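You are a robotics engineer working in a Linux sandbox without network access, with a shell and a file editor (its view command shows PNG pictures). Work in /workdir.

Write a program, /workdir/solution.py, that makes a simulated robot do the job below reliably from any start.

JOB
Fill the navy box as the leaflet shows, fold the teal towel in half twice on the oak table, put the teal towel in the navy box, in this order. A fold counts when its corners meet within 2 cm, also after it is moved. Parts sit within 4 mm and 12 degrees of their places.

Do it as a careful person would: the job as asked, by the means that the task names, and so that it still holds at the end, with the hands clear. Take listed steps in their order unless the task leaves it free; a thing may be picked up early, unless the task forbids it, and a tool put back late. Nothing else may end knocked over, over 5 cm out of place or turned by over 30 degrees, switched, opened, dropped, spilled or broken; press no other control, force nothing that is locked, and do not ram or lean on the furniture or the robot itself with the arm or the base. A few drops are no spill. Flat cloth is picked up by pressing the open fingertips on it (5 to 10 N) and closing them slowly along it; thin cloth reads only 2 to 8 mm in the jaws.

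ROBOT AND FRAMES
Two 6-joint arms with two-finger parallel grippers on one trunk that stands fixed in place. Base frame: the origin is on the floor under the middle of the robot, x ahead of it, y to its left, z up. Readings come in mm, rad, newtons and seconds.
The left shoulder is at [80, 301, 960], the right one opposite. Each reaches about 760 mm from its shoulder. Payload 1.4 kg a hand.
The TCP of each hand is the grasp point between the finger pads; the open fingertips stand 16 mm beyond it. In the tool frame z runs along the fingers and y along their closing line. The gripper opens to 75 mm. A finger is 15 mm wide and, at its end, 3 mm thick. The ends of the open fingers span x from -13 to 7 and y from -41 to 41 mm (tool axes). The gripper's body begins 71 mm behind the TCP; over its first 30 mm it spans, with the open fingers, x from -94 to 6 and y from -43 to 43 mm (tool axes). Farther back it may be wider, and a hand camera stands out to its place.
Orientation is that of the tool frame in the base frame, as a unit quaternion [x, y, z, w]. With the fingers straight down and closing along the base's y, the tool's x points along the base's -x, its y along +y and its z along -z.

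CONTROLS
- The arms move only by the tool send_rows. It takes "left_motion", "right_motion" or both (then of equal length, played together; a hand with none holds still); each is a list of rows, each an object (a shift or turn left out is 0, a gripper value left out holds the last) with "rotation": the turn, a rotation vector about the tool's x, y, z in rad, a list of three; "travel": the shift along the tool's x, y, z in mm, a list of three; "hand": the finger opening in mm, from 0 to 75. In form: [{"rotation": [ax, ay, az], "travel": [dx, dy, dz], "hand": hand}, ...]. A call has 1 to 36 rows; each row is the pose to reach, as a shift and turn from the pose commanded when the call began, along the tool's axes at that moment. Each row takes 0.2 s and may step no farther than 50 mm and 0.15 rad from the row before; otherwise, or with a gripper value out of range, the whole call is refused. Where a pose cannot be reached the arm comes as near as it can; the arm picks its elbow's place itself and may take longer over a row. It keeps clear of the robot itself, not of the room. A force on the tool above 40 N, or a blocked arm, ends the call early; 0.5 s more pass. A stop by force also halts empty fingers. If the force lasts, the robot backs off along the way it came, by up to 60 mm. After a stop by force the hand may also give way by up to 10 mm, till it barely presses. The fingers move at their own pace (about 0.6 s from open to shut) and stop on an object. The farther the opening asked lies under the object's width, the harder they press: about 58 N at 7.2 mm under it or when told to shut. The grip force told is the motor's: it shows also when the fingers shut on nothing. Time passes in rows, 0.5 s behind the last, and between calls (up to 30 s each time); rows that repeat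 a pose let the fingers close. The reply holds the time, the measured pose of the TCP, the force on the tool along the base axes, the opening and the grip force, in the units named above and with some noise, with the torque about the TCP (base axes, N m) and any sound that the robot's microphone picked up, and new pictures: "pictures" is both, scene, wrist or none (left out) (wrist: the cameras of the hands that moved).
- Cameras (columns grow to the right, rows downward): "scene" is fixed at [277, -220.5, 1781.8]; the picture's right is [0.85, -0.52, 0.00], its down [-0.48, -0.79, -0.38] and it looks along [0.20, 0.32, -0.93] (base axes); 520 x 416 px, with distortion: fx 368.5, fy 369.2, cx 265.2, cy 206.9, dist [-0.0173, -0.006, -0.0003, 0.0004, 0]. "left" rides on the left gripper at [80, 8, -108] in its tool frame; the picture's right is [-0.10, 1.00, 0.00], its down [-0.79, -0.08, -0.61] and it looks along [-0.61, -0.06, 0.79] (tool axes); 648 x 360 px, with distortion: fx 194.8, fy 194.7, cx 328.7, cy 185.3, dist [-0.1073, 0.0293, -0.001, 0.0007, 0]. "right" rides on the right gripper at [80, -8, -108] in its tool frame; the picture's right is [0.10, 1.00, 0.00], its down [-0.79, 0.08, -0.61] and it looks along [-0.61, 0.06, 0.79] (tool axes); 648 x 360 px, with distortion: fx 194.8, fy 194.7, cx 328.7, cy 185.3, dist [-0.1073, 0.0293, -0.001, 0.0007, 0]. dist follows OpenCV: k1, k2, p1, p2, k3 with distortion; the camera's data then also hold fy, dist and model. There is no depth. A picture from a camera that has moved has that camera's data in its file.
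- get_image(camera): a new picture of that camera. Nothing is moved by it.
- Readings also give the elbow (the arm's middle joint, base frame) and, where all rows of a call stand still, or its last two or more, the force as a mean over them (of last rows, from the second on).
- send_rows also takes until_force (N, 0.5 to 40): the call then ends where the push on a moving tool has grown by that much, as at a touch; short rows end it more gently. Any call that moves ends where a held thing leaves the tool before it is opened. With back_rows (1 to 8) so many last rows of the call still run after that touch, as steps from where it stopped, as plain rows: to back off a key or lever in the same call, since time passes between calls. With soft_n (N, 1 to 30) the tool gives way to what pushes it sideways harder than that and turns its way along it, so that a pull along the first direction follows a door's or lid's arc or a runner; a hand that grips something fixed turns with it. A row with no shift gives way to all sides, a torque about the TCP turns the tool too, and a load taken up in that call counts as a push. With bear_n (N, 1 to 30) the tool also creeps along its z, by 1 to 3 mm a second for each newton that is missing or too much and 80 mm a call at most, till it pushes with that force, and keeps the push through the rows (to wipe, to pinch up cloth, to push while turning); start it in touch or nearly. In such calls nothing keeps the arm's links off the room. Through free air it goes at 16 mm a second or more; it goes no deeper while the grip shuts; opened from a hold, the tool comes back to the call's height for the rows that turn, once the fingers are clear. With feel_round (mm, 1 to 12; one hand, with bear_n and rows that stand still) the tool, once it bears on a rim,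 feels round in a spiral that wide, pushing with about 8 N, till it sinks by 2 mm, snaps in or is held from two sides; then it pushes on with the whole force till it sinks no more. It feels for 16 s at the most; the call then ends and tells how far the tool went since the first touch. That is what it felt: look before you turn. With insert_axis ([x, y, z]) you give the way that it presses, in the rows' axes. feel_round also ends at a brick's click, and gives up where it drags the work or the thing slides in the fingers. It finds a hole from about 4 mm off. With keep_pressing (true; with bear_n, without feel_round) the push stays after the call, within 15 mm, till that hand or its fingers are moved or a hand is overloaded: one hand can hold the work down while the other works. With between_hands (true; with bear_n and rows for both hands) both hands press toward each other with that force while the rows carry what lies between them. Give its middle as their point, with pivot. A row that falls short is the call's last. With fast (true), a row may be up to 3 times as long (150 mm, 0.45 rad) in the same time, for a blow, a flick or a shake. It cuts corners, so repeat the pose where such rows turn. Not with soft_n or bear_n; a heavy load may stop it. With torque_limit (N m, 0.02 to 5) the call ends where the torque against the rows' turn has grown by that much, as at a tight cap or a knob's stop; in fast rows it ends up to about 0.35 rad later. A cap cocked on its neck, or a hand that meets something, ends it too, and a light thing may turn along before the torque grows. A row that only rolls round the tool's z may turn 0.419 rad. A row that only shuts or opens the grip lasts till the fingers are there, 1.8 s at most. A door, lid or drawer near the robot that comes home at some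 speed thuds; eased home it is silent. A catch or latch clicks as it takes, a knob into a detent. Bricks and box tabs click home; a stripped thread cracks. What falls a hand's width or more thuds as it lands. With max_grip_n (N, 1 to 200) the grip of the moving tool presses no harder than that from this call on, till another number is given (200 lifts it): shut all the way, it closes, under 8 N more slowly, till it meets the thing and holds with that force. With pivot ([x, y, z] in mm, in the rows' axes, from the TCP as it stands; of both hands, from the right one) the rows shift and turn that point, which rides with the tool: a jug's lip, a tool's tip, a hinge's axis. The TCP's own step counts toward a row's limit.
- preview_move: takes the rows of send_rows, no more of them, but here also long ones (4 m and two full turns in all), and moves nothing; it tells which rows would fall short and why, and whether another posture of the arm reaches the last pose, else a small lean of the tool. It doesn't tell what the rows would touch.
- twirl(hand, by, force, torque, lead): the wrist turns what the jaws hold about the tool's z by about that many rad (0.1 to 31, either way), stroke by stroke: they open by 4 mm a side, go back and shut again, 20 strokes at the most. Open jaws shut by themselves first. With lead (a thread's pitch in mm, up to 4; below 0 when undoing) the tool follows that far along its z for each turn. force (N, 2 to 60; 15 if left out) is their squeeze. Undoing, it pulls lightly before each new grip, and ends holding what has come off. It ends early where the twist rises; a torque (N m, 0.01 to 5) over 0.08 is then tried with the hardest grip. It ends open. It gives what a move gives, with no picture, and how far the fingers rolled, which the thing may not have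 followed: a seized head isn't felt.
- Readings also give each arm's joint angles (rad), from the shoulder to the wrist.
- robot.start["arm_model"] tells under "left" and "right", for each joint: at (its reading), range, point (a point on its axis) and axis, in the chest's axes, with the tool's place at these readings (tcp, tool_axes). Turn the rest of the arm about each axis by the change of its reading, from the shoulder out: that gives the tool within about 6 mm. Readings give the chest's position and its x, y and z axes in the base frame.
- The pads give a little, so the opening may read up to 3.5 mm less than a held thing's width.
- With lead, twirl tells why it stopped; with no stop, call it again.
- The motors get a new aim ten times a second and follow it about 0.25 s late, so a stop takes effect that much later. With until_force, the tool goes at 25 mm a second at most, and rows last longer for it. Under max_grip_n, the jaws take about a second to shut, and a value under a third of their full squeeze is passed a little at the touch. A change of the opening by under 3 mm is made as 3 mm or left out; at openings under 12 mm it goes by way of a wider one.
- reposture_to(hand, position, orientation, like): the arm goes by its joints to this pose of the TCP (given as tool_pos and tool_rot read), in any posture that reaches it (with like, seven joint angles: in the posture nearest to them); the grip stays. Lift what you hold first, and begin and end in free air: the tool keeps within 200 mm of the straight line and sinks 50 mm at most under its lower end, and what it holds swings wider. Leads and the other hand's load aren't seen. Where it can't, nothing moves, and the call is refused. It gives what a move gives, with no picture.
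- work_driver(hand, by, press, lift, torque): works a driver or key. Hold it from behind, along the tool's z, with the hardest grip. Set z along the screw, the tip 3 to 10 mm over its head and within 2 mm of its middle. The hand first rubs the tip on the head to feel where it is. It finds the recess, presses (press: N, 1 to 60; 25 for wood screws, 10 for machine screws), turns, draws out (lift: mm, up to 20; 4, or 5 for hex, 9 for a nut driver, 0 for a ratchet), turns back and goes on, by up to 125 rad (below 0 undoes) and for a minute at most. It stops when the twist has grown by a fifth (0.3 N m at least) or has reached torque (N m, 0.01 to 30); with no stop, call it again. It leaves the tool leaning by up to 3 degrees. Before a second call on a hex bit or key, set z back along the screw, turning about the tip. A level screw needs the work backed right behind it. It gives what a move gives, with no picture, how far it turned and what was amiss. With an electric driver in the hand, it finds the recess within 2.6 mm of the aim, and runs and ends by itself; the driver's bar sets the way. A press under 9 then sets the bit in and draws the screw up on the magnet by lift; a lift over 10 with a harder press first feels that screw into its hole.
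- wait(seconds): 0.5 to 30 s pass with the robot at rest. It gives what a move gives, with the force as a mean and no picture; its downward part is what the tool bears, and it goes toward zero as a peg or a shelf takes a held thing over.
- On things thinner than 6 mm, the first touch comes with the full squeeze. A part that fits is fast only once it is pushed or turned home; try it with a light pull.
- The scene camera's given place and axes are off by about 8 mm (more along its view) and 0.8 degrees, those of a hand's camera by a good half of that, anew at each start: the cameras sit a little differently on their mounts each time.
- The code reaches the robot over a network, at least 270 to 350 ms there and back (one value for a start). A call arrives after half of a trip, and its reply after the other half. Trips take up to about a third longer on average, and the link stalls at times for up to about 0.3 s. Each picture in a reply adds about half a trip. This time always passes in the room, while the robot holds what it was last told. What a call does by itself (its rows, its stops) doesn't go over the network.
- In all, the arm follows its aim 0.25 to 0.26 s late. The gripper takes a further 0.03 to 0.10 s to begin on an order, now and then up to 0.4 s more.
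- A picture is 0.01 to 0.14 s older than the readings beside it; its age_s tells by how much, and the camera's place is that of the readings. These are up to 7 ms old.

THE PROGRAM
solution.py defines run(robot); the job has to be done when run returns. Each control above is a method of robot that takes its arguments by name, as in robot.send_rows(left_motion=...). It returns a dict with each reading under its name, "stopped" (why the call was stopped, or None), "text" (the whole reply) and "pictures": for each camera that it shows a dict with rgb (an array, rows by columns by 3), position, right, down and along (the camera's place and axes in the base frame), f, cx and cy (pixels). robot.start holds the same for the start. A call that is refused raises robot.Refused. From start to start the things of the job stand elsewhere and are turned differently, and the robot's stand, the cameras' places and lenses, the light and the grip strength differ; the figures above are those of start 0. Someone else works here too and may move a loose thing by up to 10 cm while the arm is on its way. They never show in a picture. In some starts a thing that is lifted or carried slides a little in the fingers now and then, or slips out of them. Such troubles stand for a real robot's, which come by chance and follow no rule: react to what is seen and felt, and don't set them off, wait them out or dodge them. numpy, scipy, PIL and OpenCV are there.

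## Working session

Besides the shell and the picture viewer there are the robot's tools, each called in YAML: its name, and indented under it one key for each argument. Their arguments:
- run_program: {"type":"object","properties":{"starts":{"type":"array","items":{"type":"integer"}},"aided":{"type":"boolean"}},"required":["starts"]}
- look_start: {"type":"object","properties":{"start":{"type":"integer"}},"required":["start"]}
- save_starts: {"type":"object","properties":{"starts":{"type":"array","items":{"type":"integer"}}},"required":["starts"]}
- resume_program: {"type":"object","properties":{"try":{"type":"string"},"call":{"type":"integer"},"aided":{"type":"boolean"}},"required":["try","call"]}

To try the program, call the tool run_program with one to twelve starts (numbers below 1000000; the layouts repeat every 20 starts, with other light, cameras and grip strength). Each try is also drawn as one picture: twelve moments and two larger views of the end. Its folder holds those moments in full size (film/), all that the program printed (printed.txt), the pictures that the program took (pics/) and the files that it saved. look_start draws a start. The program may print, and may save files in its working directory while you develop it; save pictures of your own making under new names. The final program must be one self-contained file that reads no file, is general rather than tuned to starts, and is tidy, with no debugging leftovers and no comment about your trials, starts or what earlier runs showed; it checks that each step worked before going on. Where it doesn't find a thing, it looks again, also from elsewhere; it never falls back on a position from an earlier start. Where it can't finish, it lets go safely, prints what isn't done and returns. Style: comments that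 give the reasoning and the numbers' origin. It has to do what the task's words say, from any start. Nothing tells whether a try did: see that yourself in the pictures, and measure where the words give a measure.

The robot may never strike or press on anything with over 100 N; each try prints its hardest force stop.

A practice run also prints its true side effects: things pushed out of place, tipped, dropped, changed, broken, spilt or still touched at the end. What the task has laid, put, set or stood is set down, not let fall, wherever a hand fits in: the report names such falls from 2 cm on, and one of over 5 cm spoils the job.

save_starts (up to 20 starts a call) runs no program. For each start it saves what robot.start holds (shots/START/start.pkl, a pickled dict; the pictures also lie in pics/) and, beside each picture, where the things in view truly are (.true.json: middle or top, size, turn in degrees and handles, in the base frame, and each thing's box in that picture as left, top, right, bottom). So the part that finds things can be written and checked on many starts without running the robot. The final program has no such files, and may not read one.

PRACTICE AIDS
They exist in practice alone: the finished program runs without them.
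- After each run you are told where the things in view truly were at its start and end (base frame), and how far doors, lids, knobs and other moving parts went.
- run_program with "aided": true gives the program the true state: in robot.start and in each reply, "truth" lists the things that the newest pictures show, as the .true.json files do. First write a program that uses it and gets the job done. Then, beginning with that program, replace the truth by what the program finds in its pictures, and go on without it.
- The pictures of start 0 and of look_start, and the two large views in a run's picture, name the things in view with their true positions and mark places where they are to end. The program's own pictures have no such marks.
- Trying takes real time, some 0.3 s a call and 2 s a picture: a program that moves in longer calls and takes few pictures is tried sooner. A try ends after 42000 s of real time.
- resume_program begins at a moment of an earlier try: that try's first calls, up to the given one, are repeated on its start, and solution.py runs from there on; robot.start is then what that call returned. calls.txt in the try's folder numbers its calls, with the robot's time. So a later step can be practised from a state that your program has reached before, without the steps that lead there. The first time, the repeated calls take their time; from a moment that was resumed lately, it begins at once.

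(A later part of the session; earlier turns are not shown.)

```bash
cd /workdir && cat src/40_rig* src/50_bench*
```

```text
# ---------------------------------------------------------------- moving the arms

ROW_SHIFT = 38.0  # mm and
ROW_TURN = 0.12   # rad to a row, which leaves room for the lead under the limits of 50 and 0.15
MAX_ROWS = 36
WIDE_OPEN = 75.0
# Dry friction leaves each joint about this far behind its aim, give or take LAG_SCATTER.
JOINT_LAG = np.array([0.0025, 0.0065, 0.006, 0.0035, 0.002, 0.002])
LAG_SCATTER = 0.003
SAFE_Z = TABLE_Z + 120  # the TCP's height at which the fingers clear the tees by 2 cm
REACH_MARGIN = 0.06     # rad to spare in every joint


class Trouble(Exception):
    """A step that could not be done; the text says which."""


def paced(path, speed):
    """Poses, a row apart, along path(share). The pace builds up and dies down over two rows,
    as the soft joints would swing after a sudden start."""
    shares = np.linspace(0, 1, 41)
    poses = [path(share) for share in shares]
    steps = np.array([a.twist_to(b) for a, b in zip(poses, poses[1:])])
    cost = np.r_[0, np.cumsum(np.maximum(np.linalg.norm(steps[:, :3], axis=1) / ROW_TURN,
                                         np.linalg.norm(steps[:, 3:], axis=1) / speed) + 1e-9)]
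    pace = np.ones(math.ceil(cost[-1]) + (cost[-1] > 1))
    if len(pace) > 2:
        pace[[0, -1]] = 0.5
    return [path(share) for share in np.interp(np.cumsum(pace) / pace.sum() * cost[-1], cost, shares)]


def holding(point, R, at):
    """The tool pose with axes R that brings its own point `at` to a point."""
    return Pose(point - R @ at, R)


class Arm:
    """One arm. Its methods take true poses; a row is what the joints should then read."""

    def __init__(self, rig, side):
        self.rig, self.side = rig, side
        self.sag = np.zeros(6)  # how far a load pulls the joints from their aim
        self.halted()
        self.adrift = False

    def halted(self):
        """A stop has set the aim to about where the arm is."""
        self.aim = forward(self.side, self.joints)[0]
        self.wanted, self.lead = self.joints - self.sag, np.zeros(6)
        self.adrift = True

    def _reading(self, name):
        return self.rig.reply[f"{self.side}_{name}"]

    @property
    def joints(self):
        return joints_of(self.side, self._reading("joint angles"))

    @property
    def pose(self):
        return self.rig.survey.tool(self.side, self.joints)

    @property
    def opening(self):
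        return float(self._reading("gripper_width"))

    @property
    def force(self):
        return np.array(self.rig.reply.get(f"{self.side}_mean force", self._reading("ft_force")))

    def bearing(self, point):
        x, y, _ = point - SHOULDER[self.side]
        return math.atan2(y, x)

    def slack(self, pose):
        return joint_slack(self.rig.survey.joints_for(self.side, pose))

    def eased(self, pose, about=FINGERTIP):
        """The pose, leant away from or toward the arm's foot no farther than its reach needs."""
        point = pose @ about
        axis = unit(np.cross(point - SHOULDER[self.side], UP))
        for angle in sorted(np.arange(-0.6, 1.3, 0.02), key=abs):
            leant = holding(point, turn(axis * angle) @ pose.R, about)
            if self.slack(leant) >= REACH_MARGIN:
                return leant
        return pose

    def row(self, pose):
        q = self.rig.survey.joints_for(self.side, pose)
        if joint_slack(q) < -0.03:
            raise Trouble(f"the {self.side} arm cannot reach {np.round(pose.p)}")
        return q

    def line(self, q0, q1, speed=ROW_SHIFT):
        """Rows along a straight line."""
        start, end = forward(self.side, q0)[0], forward(self.side, q1)[0]
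        rows = [inverse(self.side, pose) for pose in paced(lambda share: start.blend(end, share), speed)]
        return rows if min(map(joint_slack, rows)) > -0.04 else self.swing(q0, q1, speed)

    def swing(self, q0, q1, speed=ROW_SHIFT):
        """Rows round the arm's foot: bearing, distance, height and the wrist's joints change
        evenly. Unlike a straight line, this stays within reach and within the joints' ranges."""
        side = self.side
        p0, p1 = ((forward(side, q)[0].p - SHOULDER[side]) @ about_z(q[0]) for q in (q0, q1))

        def path(share):
            q = q0 + (q1 - q0) * share
            by_joints = forward(side, q)[0]
            even = Pose(SHOULDER[side] + about_z(q[0]) @ (p0 + (p1 - p0) * share), by_joints.R)
            return by_joints.blend(even, np.clip(joint_slack(inverse(side, even)) / 0.06 + 0.5, 0, 1))

        return [inverse(side, pose) for pose in paced(path, speed)]

    def route(self, pose, height=SAFE_Z):
        """Rows up to a height, round to above a pose and down to it."""
        now = self.rig.survey.tool(self.side, self.wanted)
        rows = [self.wanted]
        if now.p[2] < height - 5:
            rows += self.line(rows[-1], self.row(self.eased(now.at_height(height))))
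        if pose.p[2] < height - 5:
            rows += self.swing(rows[-1], self.row(self.eased(pose.at_height(height))))
            return rows[1:] + self.line(rows[-1], self.row(pose), 25)
        return rows[1:] + self.swing(rows[-1], self.row(pose))

    def aim_for(self, q):
        """The pose to ask for: each joint is led by its lag, the way it is going."""
        self.lead = np.clip(self.lead + (q - self.wanted) * 10, -JOINT_LAG, JOINT_LAG)
        self.wanted = q
        return forward(self.side, q + self.lead + self.sag)[0]

    def play(self, rows, opening=None, **options):
        return self.rig.play({self: (rows, opening)}, **options)

    def move(self, pose, speed=ROW_SHIFT, opening=None):
        return self.play(self.line(self.wanted, self.row(pose), speed), opening)

    def travel(self, pose, opening=None, height=SAFE_Z):
        whole = self.play(self.route(pose, height), opening)
        if whole and self.adrift:
            self.anchor()
        return whole

    def grip(self, opening, **options):
        return self.play([self.wanted], opening, **options)

    def anchor(self):
        """Rows count from the last aim, which a stop leaves unknown by some millimetres.
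        A move by the joints to where the arm already is sets it anew."""
        q = self.joints
        aim = forward(self.side, q)[0]
        try:
            self.rig.reply = self.rig.robot.reposture_to(
                hand=self.side, position=aim.p.tolist(), like=list(self._reading("joint angles")),
                orientation=Rotation.from_matrix(aim.R).as_quat().tolist())
        except self.rig.robot.Refused:
            return
        self.aim, self.wanted, self.lead, self.adrift = aim, q, np.zeros(6), False

    def weigh(self):
        """In free air: go on from where the arm is, and take for sag what friction cannot explain."""
        self.wanted = self.joints
        strain = inverse(self.side, self.aim) - self.wanted - self.sag
        self.lead = np.clip(strain, -JOINT_LAG - LAG_SCATTER, JOINT_LAG + LAG_SCATTER)
        self.sag = self.sag + strain - self.lead

    def settle(self, pose, within=1.0, tries=2, at=np.zeros(3)):
        """Creep until the tool's point `at` is within so much of its place in this pose."""
        for _ in range(tries):
            if norm(self.pose @ at - pose @ at) < within:
                return
            self.weigh()
            self.move(pose, 5)

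    def look(self):
        return self.rig.look(self.side)


class Rig:
    """The robot, its last reply and what has been learnt about its errors."""

    def __init__(self, robot):
        self.robot = robot
        self.reply = robot.start
        self.survey = Survey()
        self.left, self.right = Arm(self, "left"), Arm(self, "right")
        self.arms = {"left": self.left, "right": self.right}

    def play(self, tracks, **options):
        """Send each arm its rows and its opening, one number or one to a row. The shorter
        track waits at its end. Tells whether all rows were run."""
        steps, last = [], {arm: arm.aim for arm in tracks}
        for k in range(max(len(rows) for rows, _ in tracks.values())):
            aims = {arm: arm.aim_for(rows[min(k, len(rows) - 1)]) for arm, (rows, _) in tracks.items()}
            twists = [last[arm].twist_to(aims[arm]) for arm in tracks]
            pieces = 1 + int(max(max(norm(t[:3]) / 0.145, norm(t[3:]) / 48) for t in twists))
            steps += [(k, {arm: last[arm].blend(aims[arm], (n + 1) / pieces) for arm in tracks})
                      for n in range(pieces)]
            last = aims
        for first in range(0, len(steps), MAX_ROWS):
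            chunk = steps[first:first + MAX_ROWS]
            motions = {}
            for arm, (_, opening) in tracks.items():
                rows = motions[f"{arm.side}_motion"] = []
                for k, aims in chunk:
                    step = arm.aim.inv() @ aims[arm]
                    rows.append({"rotation": turn_vector(step.R).tolist(), "travel": step.p.tolist()})
                    if opening is not None:
                        rows[-1]["hand"] = float(np.ravel(opening)[min(k, np.size(opening) - 1)])
                arm.aim = chunk[-1][1][arm]
            self.reply = self.robot.send_rows(**motions, **options)
            if self.reply["stopped"] or "out of reach" in self.reply["text"]:
                # A stop holds both arms where they are, also one that had no rows.
                for arm in self.arms.values() if self.reply["stopped"] else tracks:
                    arm.halted()
                return False
        return True

    def look(self, name):
        view = View(name, self.robot.get_image(camera=name)["pictures"][name])
        if name != "scene":
            view.joints, view.opening = self.arms[name].joints, self.arms[name].opening
        return self.survey.place(view)


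# ---------------------------------------------------------------- keeping track of the table

def box_distance(points, pose, low, high):
    """Distance of points from a box that spans low to high in the frame of a pose."""
    local = pose.inv() @ points
    return np.linalg.norm(np.maximum(np.maximum(low - local, local - high), 0), axis=-1)


def hand_spheres(opening):
    """Spheres round the upper fingers, the gripper's body and the camera: x, y, z, radius."""
    fingers = [(x, sign * (opening / 2 + radius / 2), z, radius) for sign in (1, -1)
               for x, z, radius in ((-1, 8, 8), (-7, -12, 13), (-16, -42, 20))]
    body = [(x, y, -90, 22) for x in (-15, -72) for y in (-22, 22)]
    return np.array(fingers + body + [(88, 0, -118, 26)], float)


class Bench:
    """Where the things stand, kept up to date from the pictures, and how to get at them."""

    def __init__(self, robot):
        self.rig = Rig(robot)
        self.survey = self.rig.survey
        self.marks = {}    # the box and the block
        self.balls = {}    # each ball's middle
        self.towel = None  # the open towel's pose
        self.filler = self.fetcher = None  # the arm on the box's side, and the other

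    @property
    def box(self):
        return self.marks["box"].pose

    @property
    def block(self):
        return self.marks["block"].pose

    def raised_hand(self, arm, bearing, distance):
        """A pose 22 cm over the table, from which the hand's camera overlooks much of it."""
        return arm.eased(Pose(SHOULDER[arm.side] + about_z(bearing) @ [distance, 0, 0], hand_axes(bearing, 0.25)))

    def park(self, *arms, bearing=1.0):
        """Fold arms back to their own sides, out of each other's way and the scene camera's."""
        tracks = {}
        for arm in arms or self.rig.arms.values():
            pose = self.raised_hand(arm, bearing if arm.side == "left" else -bearing, 270)
            if norm(arm.pose.p - pose.p) > 40:
                tracks[arm] = (arm.route(pose), None)
        if tracks:
            self.rig.play(tracks)

    def make_way_for(self, arm):
        other = self.rig.right if arm is self.rig.left else self.rig.left
        self.park(other)

    def overviews(self):
        """Pictures of the whole table, from ever other places."""
        self.park()
        yield self.rig.look("scene")
        self.park(bearing=0.0)
        yield self.rig.look("scene")
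        for arm, outward in ((self.rig.left, 1), (self.rig.right, -1)):
            self.make_way_for(arm)
            for bearing in (0.0, -0.6, 0.6):
                arm.travel(self.raised_hand(arm, bearing * outward, 380), WIDE_OPEN)
                yield arm.look()

    def search(self, finders):
        """Run finders (by the name of their thing) over the overviews until each has a result."""
        found = {}
        for view in self.overviews():
            results = {name: find(view) for name, find in finders.items() if name not in found}
            found.update({name: result for name, result in results.items() if result is not None})
            if len(found) == len(finders):
                return found
        raise Trouble("cannot find the " + " or the ".join(name for name in finders if name not in found))

    def over(self, arm, point, height, heading=0.0, lean=0.0):
        """A pose from which the camera has a point in clear view, short of the fingertips.
        The heading counts from the arm's bearing."""
        R = hand_axes(arm.bearing(point) + heading, lean)
        sight = np.array([15.0, 0.0, height])
        return arm.eased(holding(point, R, sight), sight)

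    def look_round(self):
        """Find all things, then learn each arm's errors from the thing on its side."""
        finders = {"box": find_box, "block": find_block, "towel": lambda view: find_towel(view, TOWEL_SIZE)}
        found = self.search(finders)
        self.towel = found["towel"]
        box_is_left = found["box"].p[1] > found["block"].p[1]
        self.filler, self.fetcher = (self.rig.left, self.rig.right)[::1 if box_is_left else -1]
        self.calibrate(self.filler, "box", found["box"] @ [-90, 0, INSERT_TOP])
        self.calibrate(self.fetcher, "block", found["block"] @ [0, 0, BLOCK_TOP])
        # The scene camera sees both things, which ties the two arms into one frame.
        self.park()
        view = self.rig.look("scene")
        for mark in self.marks.values():
            sighting = mark.spot(view, 60)
            if sighting:
                self.survey.learn(view, mark, *sighting)
        found = self.search({"towel": finders["towel"],
                             **{colour: partial(find_ball, colour=colour) for colour in BALL_CUPS}})
        self.towel = found.pop("towel")
        self.balls = found

    def calibrate(self, arm, name, point):
        """Look at the fingers against the towel, then at a landmark with the wrist turned
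        several ways, so that the joints' errors can be told apart. Until then the hand may be
        off by 5 cm, and stays high."""
        edges, find = LANDMARKS[name]
        self.make_way_for(arm)
        views = []
        cloth = self.towel.p + unit(point - self.towel.p) * 90
        for target, height, heading, lean in ((cloth, 170, 0.0, 0.1), (point, 190, 0.0, 0.0),
                                              (point, 160, 0.9, 0.1), (point, 160, -0.9, 0.1),
                                              (point, 190, 0.0, 0.55)):
            arm.travel(self.over(arm, target, height, heading, lean), WIDE_OPEN)
            views.append(arm.look())
        self.survey.sight_fingers(views)
        for view in views[1:] + views[:1]:
            self.survey.place(view)
            if name not in self.marks:
                pose = find(view)
                mark = pose and Landmark(edges, pose)
            else:
                mark = self.marks[name]
            sighting = mark and mark.spot(view, 36, 4 if self.survey.count(arm.side) < 3 else 2)
            if sighting:
                self.marks[name] = mark
                self.survey.learn(view, mark, *sighting)
        if self.survey.count(arm.side) < 2:
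            raise Trouble(f"the {arm.side} hand's camera cannot make out the {name}")

    def watch(self, arm, name):
        """Look at the box or the block from where the arm is. Gives the picture and the thing's
        pose as this arm's readings need it, or None if it is not in sight."""
        view, mark = arm.look(), self.marks[name]
        sighting = mark.spot(view) or mark.spot(view, 24)
        if not sighting:
            pose = LANDMARKS[name][1](view)
            mark = pose and self.landmark(name, pose)
            sighting = mark and mark.spot(view, 16)
            if not sighting:
                return view, None
        found = view.pose @ sighting[0].inv()
        # The arms are known to 3 mm; if the thing is farther off, it has been moved.
        shift = self.marks[name].pose.twist_to(found)
        if norm(shift[3:5]) > 6 or abs(shift[2]) > 0.03:
            mark = self.landmark(name, found)
        self.marks[name] = mark
        self.survey.learn(view, mark, *sighting)
        return view, arm.pose @ view.tool.inv() @ mark.pose

    def landmark(self, name, pose):
        """A fresh landmark that stands level, on the table or on the towel."""
        on_cloth = name == "block" and within(self.towel.inv() @ pose.p, 0, TOWEL_SIZE)
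        level = Pose(pose.p, about_z(pose.yaw)).at_height(TABLE_Z + LAYER * on_cloth)
        return Landmark(LANDMARKS[name][0], level, Landmark.ON_CLOTH if on_cloth else Landmark.ON_TABLE)

    def visit(self, arm, name, pose_for, opening=None, height=SAFE_Z):
        """Go to a pose that depends on where the box or the block stands, and follow the thing
        if it has been moved. Gives what watch gives, or None twice where the way was cut short."""
        self.make_way_for(arm)
        for _ in range(4):
            before = self.marks[name].pose
            if not arm.travel(pose_for(before), opening, height):
                return None, None
            view, here = self.watch(arm, name)
            if here is None:
                self.marks[name] = self.landmark(name, self.search({name: LANDMARKS[name][1]})[name])
            elif norm(here.p - before.p) < 12:
                return view, here
        raise Trouble(f"lost sight of the {name}")

    def room(self, pose, opening, but=None):
        """The least distance of the hand from the box, the block and the balls but one."""
        spheres = hand_spheres(opening)
        points = pose @ spheres[:, :3]
        gaps = [points[:, 2] - TABLE_Z,
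                box_distance(points, self.box, BOX_SIZE * [-0.5, -0.5, 0], BOX_SIZE * [0.5, 0.5, 0.6]),
                box_distance(points, self.box, np.array([-140, -110, 0]), np.array([-125, 110, 78])),
                box_distance(points, self.block, BLOCK_SIZE * [-0.5, -0.5, 0], BLOCK_SIZE * [0.5, 0.5, 0.7]),
                box_distance(points, self.block, np.array([-116, -57, 0]), np.array([102, -17, 78]))]
        gaps += [np.linalg.norm(points - ball, axis=1) - BALL_R
                 for colour, ball in self.balls.items() if colour != but]
        return float((np.array(gaps) - spheres[:, 3]).min())


LANDMARKS = {"box": (box_edges, find_box), "block": (block_edges, find_block)}
```

```bash
cd /workdir && cat src/60_balls* src/65_parts* src/70_block* src/90_run* exp/r.py exp/trace.py dev/wrap.py
```

```text
# ---------------------------------------------------------------- the balls

# A ball is held near the fingertips, which then stay 3 mm over the rim of a cup.
BALL_IN_HAND = np.array([-1.0, 0.0, 8.5])
BALL_OPENING = 64.0
BALL_GRIP = 40.0  # N


def ball_axes(arm, middle, room=lambda pose: 20.0):
    """The tool axes that take a ball most nearly from above and with most room, and their
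    cost; None if it is out of reach."""
    best = (math.inf, None)
    for lean in np.radians(np.arange(0, 58, 4)):
        for heading in np.radians([0, 15, -15, 30, -30, 50, -50, 70, -70, 90, -90]):
            cost = lean + 0.1 * abs(heading)
            R = hand_axes(arm.bearing(middle) + heading, lean)
            pose = holding(middle, R, BALL_IN_HAND)
            if cost < best[0] and min(arm.slack(pose), arm.slack(pose.raised(45))) > REACH_MARGIN:
                cost += max(0, 8 - room(pose)) * 0.08
                if cost < best[0]:
                    best = (cost, R)
    return best


class Balls:
    """Brings the balls to their cups. What the filling arm cannot reach, the other arm hands
    over by way of a cup of the block."""

    def __init__(self, bench):
        self.bench = bench

    def axes(self, arm, colour, middle):
        return ball_axes(arm, middle, partial(self.bench.room, opening=BALL_OPENING, but=colour))

    def lies_in(self, colour, cup):
        return norm(self.bench.balls[colour] - cup - UP * BALL_SEATED) < 12

    def free_block_cups(self):
        return [cup for cup in BLOCK_CUPS
                if not any(self.lies_in(colour, self.bench.block @ cup) for colour in self.bench.balls)]

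    def look_again(self, arm, colour):
        """Update a ball's place: from the hand if it is still about, else from the overviews.
        Gives the place as this arm's readings need it, if the hand saw it."""
        bench = self.bench
        view = arm.look()
        found = find_ball(view, colour, bench.balls[colour], 45)
        if found is None:
            found = find_ball(view, colour, bench.balls[colour] * [1, 1, 0] + UP * (TABLE_Z + BALL_R), 150)
        if found is None:
            bench.balls.update(bench.search({colour: partial(find_ball, colour=colour)}))
            return None
        bench.balls[colour] = found
        return found

    def held(self, arm):
        return 36 < arm.opening < 47

    def pick(self, arm, colour):
        bench = self.bench
        bench.make_way_for(arm)
        middle = bench.balls[colour]
        R = self.axes(arm, colour, middle)[1]
        if R is None:
            raise Trouble(f"the {colour} ball lies out of reach")
        arm.travel(holding(middle, R, BALL_IN_HAND).raised(48), BALL_OPENING)
        found = self.look_again(arm, colour)
        if found is None or norm(found - middle) > 18:
            return False
        grasp = holding(found, R, BALL_IN_HAND)
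        arm.move(grasp.raised(32), 12)
        found = self.look_again(arm, colour)
        if found is None or norm(found - middle) > 22:
            return False
        grasp = holding(found, R, BALL_IN_HAND)
        arm.move(grasp, 9)
        arm.settle(grasp, 2.0, 1)
        arm.grip(0, max_grip_n=BALL_GRIP)
        if self.held(arm) and arm.move(grasp.raised(30), 12) and self.held(arm):
            return True
        arm.move(grasp.raised(45), 15, BALL_OPENING)
        return False

    def put(self, arm, colour, name, cup):
        """Set the held ball into a cup of the box or the block."""
        bench = self.bench
        seat = cup + UP * BALL_SEATED

        def pose_for(thing):
            R = self.axes(arm, colour, thing @ seat)[1]
            if R is None:
                raise Trouble(f"the {name} stands out of reach")
            return holding(thing @ seat, R, BALL_IN_HAND)

        view, here = bench.visit(arm, name, lambda thing: pose_for(thing).raised(55), 0, SAFE_Z + 10)
        if here is not None and self.held(arm):
            # The ball may have slid in the fingers; the picture tells where it is now.
            seen = find_ball(view, colour, view.tool @ BALL_IN_HAND, 12)
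            slid = np.zeros(3) if seen is None else seen - view.tool @ BALL_IN_HAND
            rest = holding(here @ seat - slid, arm.pose.R, BALL_IN_HAND)
            rest = arm.eased(rest, BALL_IN_HAND)
            if arm.move(rest.raised(1), 12):
                arm.settle(rest.raised(1), 3.0, 1)
                arm.grip(58)
            arm.move(rest.raised(55), 18, 58)
        elif self.held(arm):
            return self.put(arm, colour, name, cup)
        else:
            arm.grip(BALL_OPENING)
        bench.balls[colour] = bench.marks[name].pose @ seat
        self.look_again(arm, colour)

    def free_middle_cup(self):
        """The block is carried by its middle cup, so a ball in there goes to another."""
        bench = self.bench
        for _ in range(4):
            in_way = [colour for colour in bench.balls if self.lies_in(colour, bench.block @ BLOCK_CUPS[1])]
            if not in_way:
                return
            if not self.free_block_cups():
                break
            cup = self.free_block_cups()[0]
            if self.pick(bench.fetcher, in_way[0]):
                self.put(bench.fetcher, in_way[0], "block", cup)
        raise Trouble("cannot free the block's middle cup")

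    def box(self, colour):
        bench, cup = self.bench, BALL_CUPS[colour]
        for _ in range(9):
            if self.lies_in(colour, bench.box @ cup):
                return
            own, other = (self.axes(arm, colour, bench.balls[colour])[0] for arm in (bench.filler, bench.fetcher))
            relayed = any(self.lies_in(colour, bench.block @ seat) for seat in BLOCK_CUPS)
            if own < math.inf and (relayed or own < max(other, 0.7)):
                if self.pick(bench.filler, colour):
                    self.put(bench.filler, colour, "box", cup)
            else:
                relay = min(self.free_block_cups(), key=lambda seat: sum(
                    ball_axes(arm, bench.block @ seat)[0] for arm in (bench.filler, bench.fetcher)))
                if self.pick(bench.fetcher, colour):
                    self.put(bench.fetcher, colour, "block", relay)
        raise Trouble(f"the {colour} ball is not in its cup")


# ---------------------------------------------------------------- tees, repairer and marker

FLOOR = 6.0  # the height of the holes' floors, alike in the block and in the insert
PART_IN_HAND = np.array([-1.5, 0.0, -2.0])  # where a part's top lies between the pads
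PART_OPENING = 26.0
TEE_LENGTH = 70.0


class Part:
    """A part with its hole in the block and in the box. A flat one is held by its faces."""

    def __init__(self, name, stock, slot, length, flat):
        self.name, self.stock, self.slot, self.length, self.flat = name, stock, slot, length, flat
        self.width = 4.0 if flat else 12.0

    def top(self, hole):
        return np.array([hole[0], hole[1], FLOOR + self.length])

    def axes(self, arm, block, box):
        """The cost and the tool axes (block frame, box frame) for taking and placing it with
        one and the same lean, so that it stays upright; None if there are none."""
        def headings(thing, hole, lean):
            point = thing @ self.top(hole)
            bearing = arm.bearing(point) - thing.yaw
            for heading in np.radians([90, -90]) if self.flat else bearing + np.radians([0, 30, -30]):
                pose = holding(point, thing.R @ hand_axes(heading, lean), PART_IN_HAND)
                if min(arm.slack(pose), arm.slack(pose.raised(35))) > REACH_MARGIN + 0.03:
                    yield heading

        # A flat part turned about is as good, but left as it stood if that costs little.
        options = [(abs(lean) + 0.2 * (self.flat and take != place), take, place, lean)
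                   for lean in np.radians([0, -6, 6, 12, 18, 24, 30, 36])
                   for take in headings(block, self.stock, lean) for place in headings(box, self.slot, lean)]
        if not options:
            return math.inf, None, None
        cost, take, place, lean = min(options, key=lambda option: option[0])
        return cost, hand_axes(take, lean), hand_axes(place, lean)


PARTS = [Part(f"tee {k + 1}", stock, hole, TEE_LENGTH, False)
         for k, (stock, hole) in enumerate(zip(STOCK_TEES, TEE_HOLES))]
PARTS += [Part("pitch repairer", STOCK_REPAIRER, REPAIRER_SLOT, 72.0, True),
          Part("ball marker", STOCK_MARKER, MARKER_SLOT, 40.0, True)]


def tee_edge(inner, outer):
    """Orange against the block's wood (at which this measure is zero), the insert or a finger."""
    inside, outside = (rgb[..., 0] - 1.35 * rgb[..., 1] for rgb in (inner, outer))
    return inside - outside, (inside > 8) & (inside - outside > 14)


def fit_tee(view, top, tip, doubt, reach):
    """Fit a tee, given by its two ends, to a picture. `doubt` is that of its top's place along
    the three axes. Gives both ends anew, or None."""
    axis = unit(tip - top)
    side = unit(np.cross(axis, view.pose.p - tip))
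    near = np.cross(side, axis)
    # The shaft is 4.4 mm thick and ends flat; of the head, 12 mm wide, the far rim stands clear.
    pieces = [Outline.line(tip - axis * 3 + side * 2.2 * sign, top + axis * 24 + side * 2.2 * sign, 9, side * sign)
              for sign in (1, -1)]
    pieces.append(Outline.line(tip + near * 2.0 - side, tip + near * 2.0 + side, 5, axis))
    head = Outline.ring(top, 6.0, 16, np.c_[near, side, axis])
    far = head.outward @ near < 0.2
    outline = Outline.joined(pieces + [Outline(head.points[far], head.along[far], head.outward[far])])

    def moved(values):
        R = turn(side * values[3] + near * values[4])
        return Pose(top - R @ top + values[:3], R)

    fit = fit_edges(view, lambda values: outline.placed(moved(values)).drawn(view), np.r_[doubt, 0.08, 0.08],
                    tee_edge, (reach, reach / 2, 2, 1.5))
    return moved(fit.values) @ [top, tip] if fit.used[:18].sum() >= 7 else None


class Parts:
    """Moves the small parts from the block to their holes in the insert."""

    # Where a flat part is tried if it does not go in: across its slot, then also along it.
    NUDGES = [(0, 0), (0, 0), (0.9, 0), (-0.9, 0), (0, 1.5), (0, -1.5), (1.8, 0), (-1.8, 0),
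              (0.9, 2), (-0.9, -2), (0.9, -2), (-0.9, 2), (0, 3.5), (0, -3.5), (2.7, 0), (-2.7, 0)]

    def __init__(self, bench):
        self.bench = bench
        self.arm = bench.filler

    def held(self, part):
        return max(part.width - 4, 1.0) < self.arm.opening < part.width + 2

    def take(self, part):
        """Draw a part from the block. Gives its two ends in the tool's frame, or None."""
        bench, arm = self.bench, self.arm

        def above(block):
            R = part.axes(arm, block, bench.box)[1]
            if R is None:
                raise Trouble(f"the {part.name} stands out of reach")
            return block @ holding(part.top(part.stock), R, PART_IN_HAND).raised(32)

        view, here = bench.visit(arm, "block", above, PART_OPENING, SAFE_Z + 10)
        if here is None:
            return None
        R, top = above(here).R, part.top(part.stock)
        if not part.flat:
            # A tee leans in its hole, so that its head may be 5 mm off.
            ends = fit_tee(view, bench.block @ top, bench.block @ part.stock - UP * 2, [4, 4, 0.5], 8)
            if ends is None:
                return None
            top = bench.block.inv() @ ends[0]
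        grasp = holding(here @ top, R, PART_IN_HAND)
        arm.move(grasp, 9)
        arm.settle(grasp)
        arm.grip(0, max_grip_n=35)
        hand = arm.pose
        foot = here @ [part.stock[0], part.stock[1], FLOOR]
        ends = hand.inv() @ [here @ top, foot]
        ends[:, 1] = 0  # the pads bring it into their middle plane
        if self.held(part) and arm.move(hand.raised(18), 5) and arm.move(hand.raised(35), 12) and self.held(part):
            return ends
        arm.grip(PART_OPENING)
        return None

    def insert(self, part, ends):
        """Find the hole by pecking: the part is lowered, and lifted again where it meets the
        insert, so that it is never dragged. Tells whether it went home."""
        bench, arm = self.bench, self.arm

        def upright(box):
            """Tool axes that hold the part plumb and square to its slot."""
            R = part.axes(arm, bench.block, box)[2]
            if R is None:
                raise Trouble("the box stands out of reach")
            return box.R @ R

        view, here = bench.visit(arm, "box", lambda box: holding(box @ part.slot, upright(box), ends[1]).raised(18),
                                 0, TABLE_Z + 100 + part.length)
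        if here is None:
            return False
        R = upright(here)
        for across, along in self.NUDGES:
            if not self.held(part):
                return False
            if not part.flat:
                seen = fit_tee(view, *(view.tool @ ends), [1.5, 1.5, 0.4], 7)
                if seen is not None:
                    ends = view.tool.inv() @ seen
                    across, along = across / 2, along / 2
                R = arm.eased(Pose(arm.pose.p, turn(np.cross(R @ unit(ends[1] - ends[0]), -UP)) @ R)).R
            mouth = here @ (part.slot + [across, along, 0])
            entry = holding(mouth, R, ends[1])
            arm.move(entry.raised(3), 6)
            arm.settle(entry.raised(3), 0.7, 2, ends[1])
            depth = self.press(entry, ends[1], 6)
            if depth > 3:
                depth = self.press(entry, ends[1], INSERT_TOP - FLOOR)
                if depth > 14:
                    return True
            # Where it met the insert, the height of its end is known for certain.
            if abs(depth) > 1.5 and depth < 3:
                ends = ends - R.T @ UP * -depth
            view, seen = bench.watch(arm, "box")
            here = seen or here
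            arm.move(entry.raised(5 - min(depth, 0)), 6)
        return False

    def press(self, entry, end, depth):
        """Aim the part's end at a depth under the entry; gives the depth that it reaches."""
        self.arm.move(entry.raised(-depth), 4)
        return (entry @ end - self.arm.pose @ end)[2]

    def box(self, part):
        arm = self.arm
        for _ in range(3):
            ends = self.take(part)
            if ends is None:
                continue
            if not self.insert(part, ends):
                break
            arm.grip(PART_OPENING)
            arm.move(arm.pose.raised(35), 14)
            return
        raise Trouble(f"the {part.name} is not in its place")


# ---------------------------------------------------------------- the block

class Carrier:
    """No arm reaches both the block and the box. So one arm carries the block to the open
    towel, where the other reaches it, and puts it back when it is empty."""

    OPENING = 44.0  # one finger in the middle cup, the other outside: 22 mm of wood between

    def __init__(self, bench):
        self.bench = bench
        self.arm = bench.fetcher
        self.home = None

    def grasp(self, *places):
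        """The lean needed to hold the block at all these places, and the tool's pose on it."""
        for lean in np.radians([0, 6, -6, 12, 18, 24]):
            grasp = holding(np.array([2.0 + 8 * lean, 59.0, 9.5]), hand_axes(0, lean), FINGERTIP)
            if all(self.arm.slack((place @ grasp).raised(lift)) > REACH_MARGIN + 0.03
                   for place in places for lift in (0, 45)):
                return abs(lean), grasp
        return math.inf, None

    def effort(self, place):
        """How hard it is to empty the block at this place."""
        bench = self.bench
        costs = [part.axes(bench.filler, place, bench.box)[0] for part in (PARTS[5], PARTS[4], PARTS[0])]
        return sum(costs) / 2 if max(costs) == math.inf else sum(costs) / 2 + min(
            sum(ball_axes(arm, place @ cup)[0] for arm in (bench.filler, bench.fetcher)) for cup in BLOCK_CUPS[:2]) / 2

    def sweeps_a_ball(self, start, end):
        loose = [ball for ball in self.bench.balls.values()
                 if not within(start.inv() @ ball, 0, BLOCK_SIZE[:2])]
        return any(box_distance(ball, start.blend(end, share), -BLOCK_SIZE / 2, BLOCK_SIZE * [0.5, 0.5, 3]) < BALL_R + 6
                   for ball in loose for share in np.linspace(0.1, 1, 10))

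    def station(self):
        """The best place for the block: well on the towel and clear of the box."""
        bench = self.bench
        corners = BLOCK_SIZE * [[0.5, 0.5, 0], [0.5, -0.5, 0], [-0.5, 0.5, 0], [-0.5, -0.5, 0]]
        best = (math.inf, None)
        for swing in np.radians([0, -20, 20, -40, 40]):
            for x in (-25, -50, -75):
                for y in np.arange(-100, 101, 25):
                    place = Pose(bench.towel @ [x, y, LAYER], about_z(bench.box.yaw + swing))
                    cost = 0.3 * abs(swing) + 0.002 * abs(x) + 0.5 * self.sweeps_a_ball(bench.block, place)
                    if cost < best[0] and np.abs(bench.box.inv() @ (place @ corners))[:, 1].min() > BOX_SIZE[1] / 2 + 30:
                        cost += self.grasp(bench.block, place)[0]
                        if cost < best[0]:
                            best = min(best, (cost + self.effort(place), place), key=lambda option: option[0])
        if best[1] is None:
            raise Trouble("no place for the block is within reach of both arms")
        return best[1]

    def held(self):
        return 19 < self.arm.opening < 30

    def carry(self, goal):
        """One go at carrying the block; wherever it ends, it is set down and let go."""
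        bench, arm = self.bench, self.arm

        def above(block):
            grasp = self.grasp(block, goal)[1]
            if grasp is None:
                raise Trouble("the block stands out of reach")
            return (block @ grasp).raised(45)

        _, here = bench.visit(arm, "block", above, self.OPENING)
        if here is None:
            return
        self.home = self.home or bench.block
        taken = above(here).raised(-45)
        arm.move(taken.raised(18), 14)
        arm.settle(taken.raised(18))
        arm.move(taken, 6)
        arm.grip(0, max_grip_n=200)
        # It is carried just clear of the towel's edge, so that a slip does no harm.
        start, lift = bench.block, 68 if self.sweeps_a_ball(bench.block, goal) else 24
        hold = arm.pose.inv() @ here
        reached = start
        for share in (0, 0, 0.3, 0.65, 1):
            pose = start.blend(goal, share).at_height(TABLE_Z + lift) @ hold.inv()
            if not (self.held() and arm.move(pose, 22 if share else 7, 0)):
                break
            reached = start.blend(goal, share)
            arm.settle(pose, 3.0, 1)
            hold = self.in_hand(hold)
        else:
            arm.move(goal.raised(6) @ hold.inv(), 7)
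            arm.settle(goal.raised(6) @ hold.inv(), 3.0, 1)
        if self.held():
            # As the table takes the weight, the sag goes out of the arm.
            reached = bench.landmark("block", arm.pose @ hold).pose
            arm.sag = np.zeros(6)
            arm.play(arm.line(inverse(arm.side, arm.aim), arm.row(reached @ hold.inv()), 5), 0)
        arm.sag = np.zeros(6)
        arm.grip(self.OPENING)
        arm.move(arm.pose.raised(45), 12)
        bench.marks["block"] = bench.landmark("block", reached)
        for colour, ball in bench.balls.items():
            if within(start.inv() @ ball, 0, BLOCK_SIZE[:2]):
                bench.balls[colour] = bench.block @ (start.inv() @ ball)
        if bench.watch(arm, "block")[1] is None:
            bench.marks["block"] = bench.landmark("block", bench.search({"block": find_block})["block"])

    def in_hand(self, hold):
        """The block tips a little in the fingers; see how it now hangs from the tool."""
        view = self.arm.look()
        sighting = Landmark(block_edges, view.tool @ hold).spot(view, 6, 3)
        return view.tool.inv() @ view.pose @ sighting[0].inv() if sighting else hold

    def move_to(self, goal, close_enough):
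        for _ in range(4):
            self.carry(goal)
            gap = self.bench.block.twist_to(goal)
            if norm(gap[3:5]) < close_enough and abs(gap[2]) < 0.12:
                return
        raise Trouble("the block could not be carried")

    def needed(self):
        return self.effort(self.bench.block) > 1.5

    def bring(self):
        self.move_to(self.station(), 15)

    def put_back(self):
        if self.home is not None:
            self.move_to(self.home, 12)
            self.home = None


# ---------------------------------------------------------------- the job

def fill_box(bench):
    balls, carrier = Balls(bench), Carrier(bench)
    if carrier.needed():
        balls.free_middle_cup()
        carrier.bring()
    for colour in BALL_CUPS:
        balls.box(colour)
    parts = Parts(bench)
    for part in PARTS:
        parts.box(part)
    carrier.put_back()


def run(robot):
    bench = Bench(robot)
    bench.look_round()
    fill_box(bench)
    bench.park()
def run(robot):
    bench=Bench(robot);bench.look_round();say({k:_brief(m.pose) for k,m in bench.marks.items()},_brief(bench.balls));checkpoint('look',bench)
    balls,carrier=Balls(bench),Carrier(bench)
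    if carrier.needed():
        balls.free_middle_cup();carrier.bring()
    checkpoint('block',(bench,carrier))
    for colour in BALL_CUPS: balls.box(colour)
    checkpoint('balls',(bench,carrier))
    parts=Parts(bench)
    for part in PARTS: parts.box(part)
    checkpoint('parts',(bench,carrier))
    carrier.put_back();bench.park();checkpoint('filled',bench)
import functools as _ft
def _brief(x):
    if isinstance(x,Pose): return f'P{np.round(x.p,1)}y{math.degrees(x.yaw):.1f}'
    if isinstance(x,Arm): return x.side
    if isinstance(x,Part): return x.name
    if isinstance(x,View): return 'v'
    if isinstance(x,(tuple,list)): return '('+','.join(map(_brief,x))+')'
    if isinstance(x,dict): return '{'+','.join(f'{k}:{_brief(v)}' for k,v in x.items())+'}'
    if isinstance(x,np.ndarray): return str(np.round(x,1).tolist())
    if isinstance(x,float): return f'{x:.2f}'
    return 'f' if callable(x) else str(x)[:30]
def trace(cls,*names,extra=None):
    for name in names:
        def mk(f,name):
            def g(self,*a,**k):
                r=f(self,*a,**k);say(cls.__name__+'.'+name,_brief(a),'->',_brief(r),extra(self,a,r) if extra else '');return r
            return g
        setattr(cls,name,mk(getattr(cls,name),name))
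def near_truth(name,p):
    ts=_REC.seen.get(name) if hasattr(_REC,'seen') else None
    if not ts: return ''
    t=min(ts,key=lambda t:norm(np.array(t['centre'])-p));return f"T{t['centre']}t{t['tilt']}z{t['foot_top_z']}"
_N={'box':'navy box','block':'wooden stock block'}
trace(Bench,'search','calibrate')
trace(Bench,'watch',extra=lambda s,a,r:near_truth(_N[a[1]],np.zeros(3)))
trace(Survey,'sight_fingers')
trace(Balls,'pick','put')
trace(Balls,'look_again',extra=lambda s,a,r:near_truth(a[1]+' gift ball',np.zeros(3)))
trace(Parts,'take','insert','press',extra=lambda s,a,r:f'w{s.arm.opening} F{s.arm.force}'+(f' miss{np.round((s.arm.pose@a[1]-a[0]@a[1])[:2],1)}' if len(a)==3 else ''))
trace(Carrier,'station','carry','needed','in_hand',extra=lambda s,a,r:near_truth(_N['block'],np.zeros(3))+f' sag{np.round(s.arm.sag*1000)} z{s.arm.pose.p[2]:.0f}')
trace(Arm,'anchor')
_fit_tee=fit_tee
def fit_tee(view,top,tip,*a):
    r=_fit_tee(view,top,tip,*a);say('   fit_tee',_brief((top,tip)),'->',_brief(r),near_truth('orange golf tee',top));return r


# ================================================================ DEV WRAPPER (not in the final program)
import pickle as _pickle, sys as _sys, types as _types, traceback as _tb, os as _os, time as _time, builtins as _bi, io as _io
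np.set_printoptions(precision=2, suppress=True, linewidth=200)
_out = None
def say(*a):
    global _out
    if _out is None: _out = open('out.txt', 'a')
    _bi.print(f'[{_REC.n} {_REC.clock:.0f}]', *a, file=_out); _out.flush()
class _P(_pickle.Pickler):
    def persistent_id(self, o):
        if isinstance(o, Rec): return 'robot'
        if isinstance(o, (type, _types.FunctionType)) and globals().get(getattr(o, '__name__', '')) is o and getattr(o, '__module__', None) == __name__: return 'g:' + o.__name__
class _U(_pickle.Unpickler):
    def persistent_load(self, k): return _REC if k == 'robot' else globals()[k[2:]]
def checkpoint(tag, state):
    _P(open(f'ck_{tag}.pkl', 'wb')).dump((_REC.n, state)); say('checkpoint', tag)
def restore(path):
    n, state = _U(open(path, 'rb')).load(); _REC.n = n
    return state
class Rec:
    def __init__(s, robot):
        s.r = robot; s.n = 0; s.start = robot.start; s.Refused = robot.Refused; s.clock = 0; s.truth = {}
        s.f = open('log.pkl', 'wb'); s.note('start', {}, robot.start)
    def note(s, name, kw, r):
        s.clock = r.get('clock', s.clock)
        if r.get('pictures'):
            seen = {}
            for t in r.get('truth', []) or []:
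                if 'top' in t: continue
                seen.setdefault(t['name'], []).append(t)
            s.truth.update(seen); s.seen = seen
        q = dict(r); q['pictures'] = {k: {**v, 'rgb': cv2.imencode('.png', v['rgb'])[1]} for k, v in (r.get('pictures') or {}).items()}
        _pickle.dump((s.n, name, kw, q), s.f); s.f.flush()
    def __getattr__(s, name):
        f = getattr(s.r, name)
        def g(**kw):
            r = f(**kw)
            if name != 'preview_move' or True: s.n += 1
            s.note(name, kw, r)
            if name == 'send_rows' and (r['stopped'] or 'out of reach' in r['text']):
                say('  !', r['stopped'], [l for l in r['text'].split('\n') if 'out of reach' in l])
            return r
        return g
_real_run = run
def run(robot):
    global _REC
    _REC = Rec(robot); t0 = _time.time()
    try: _real_run(_REC)
    except Exception: say(_tb.format_exc()); _bi.print(_tb.format_exc()[-400:])
    say('real', round(_time.time() - t0))
```

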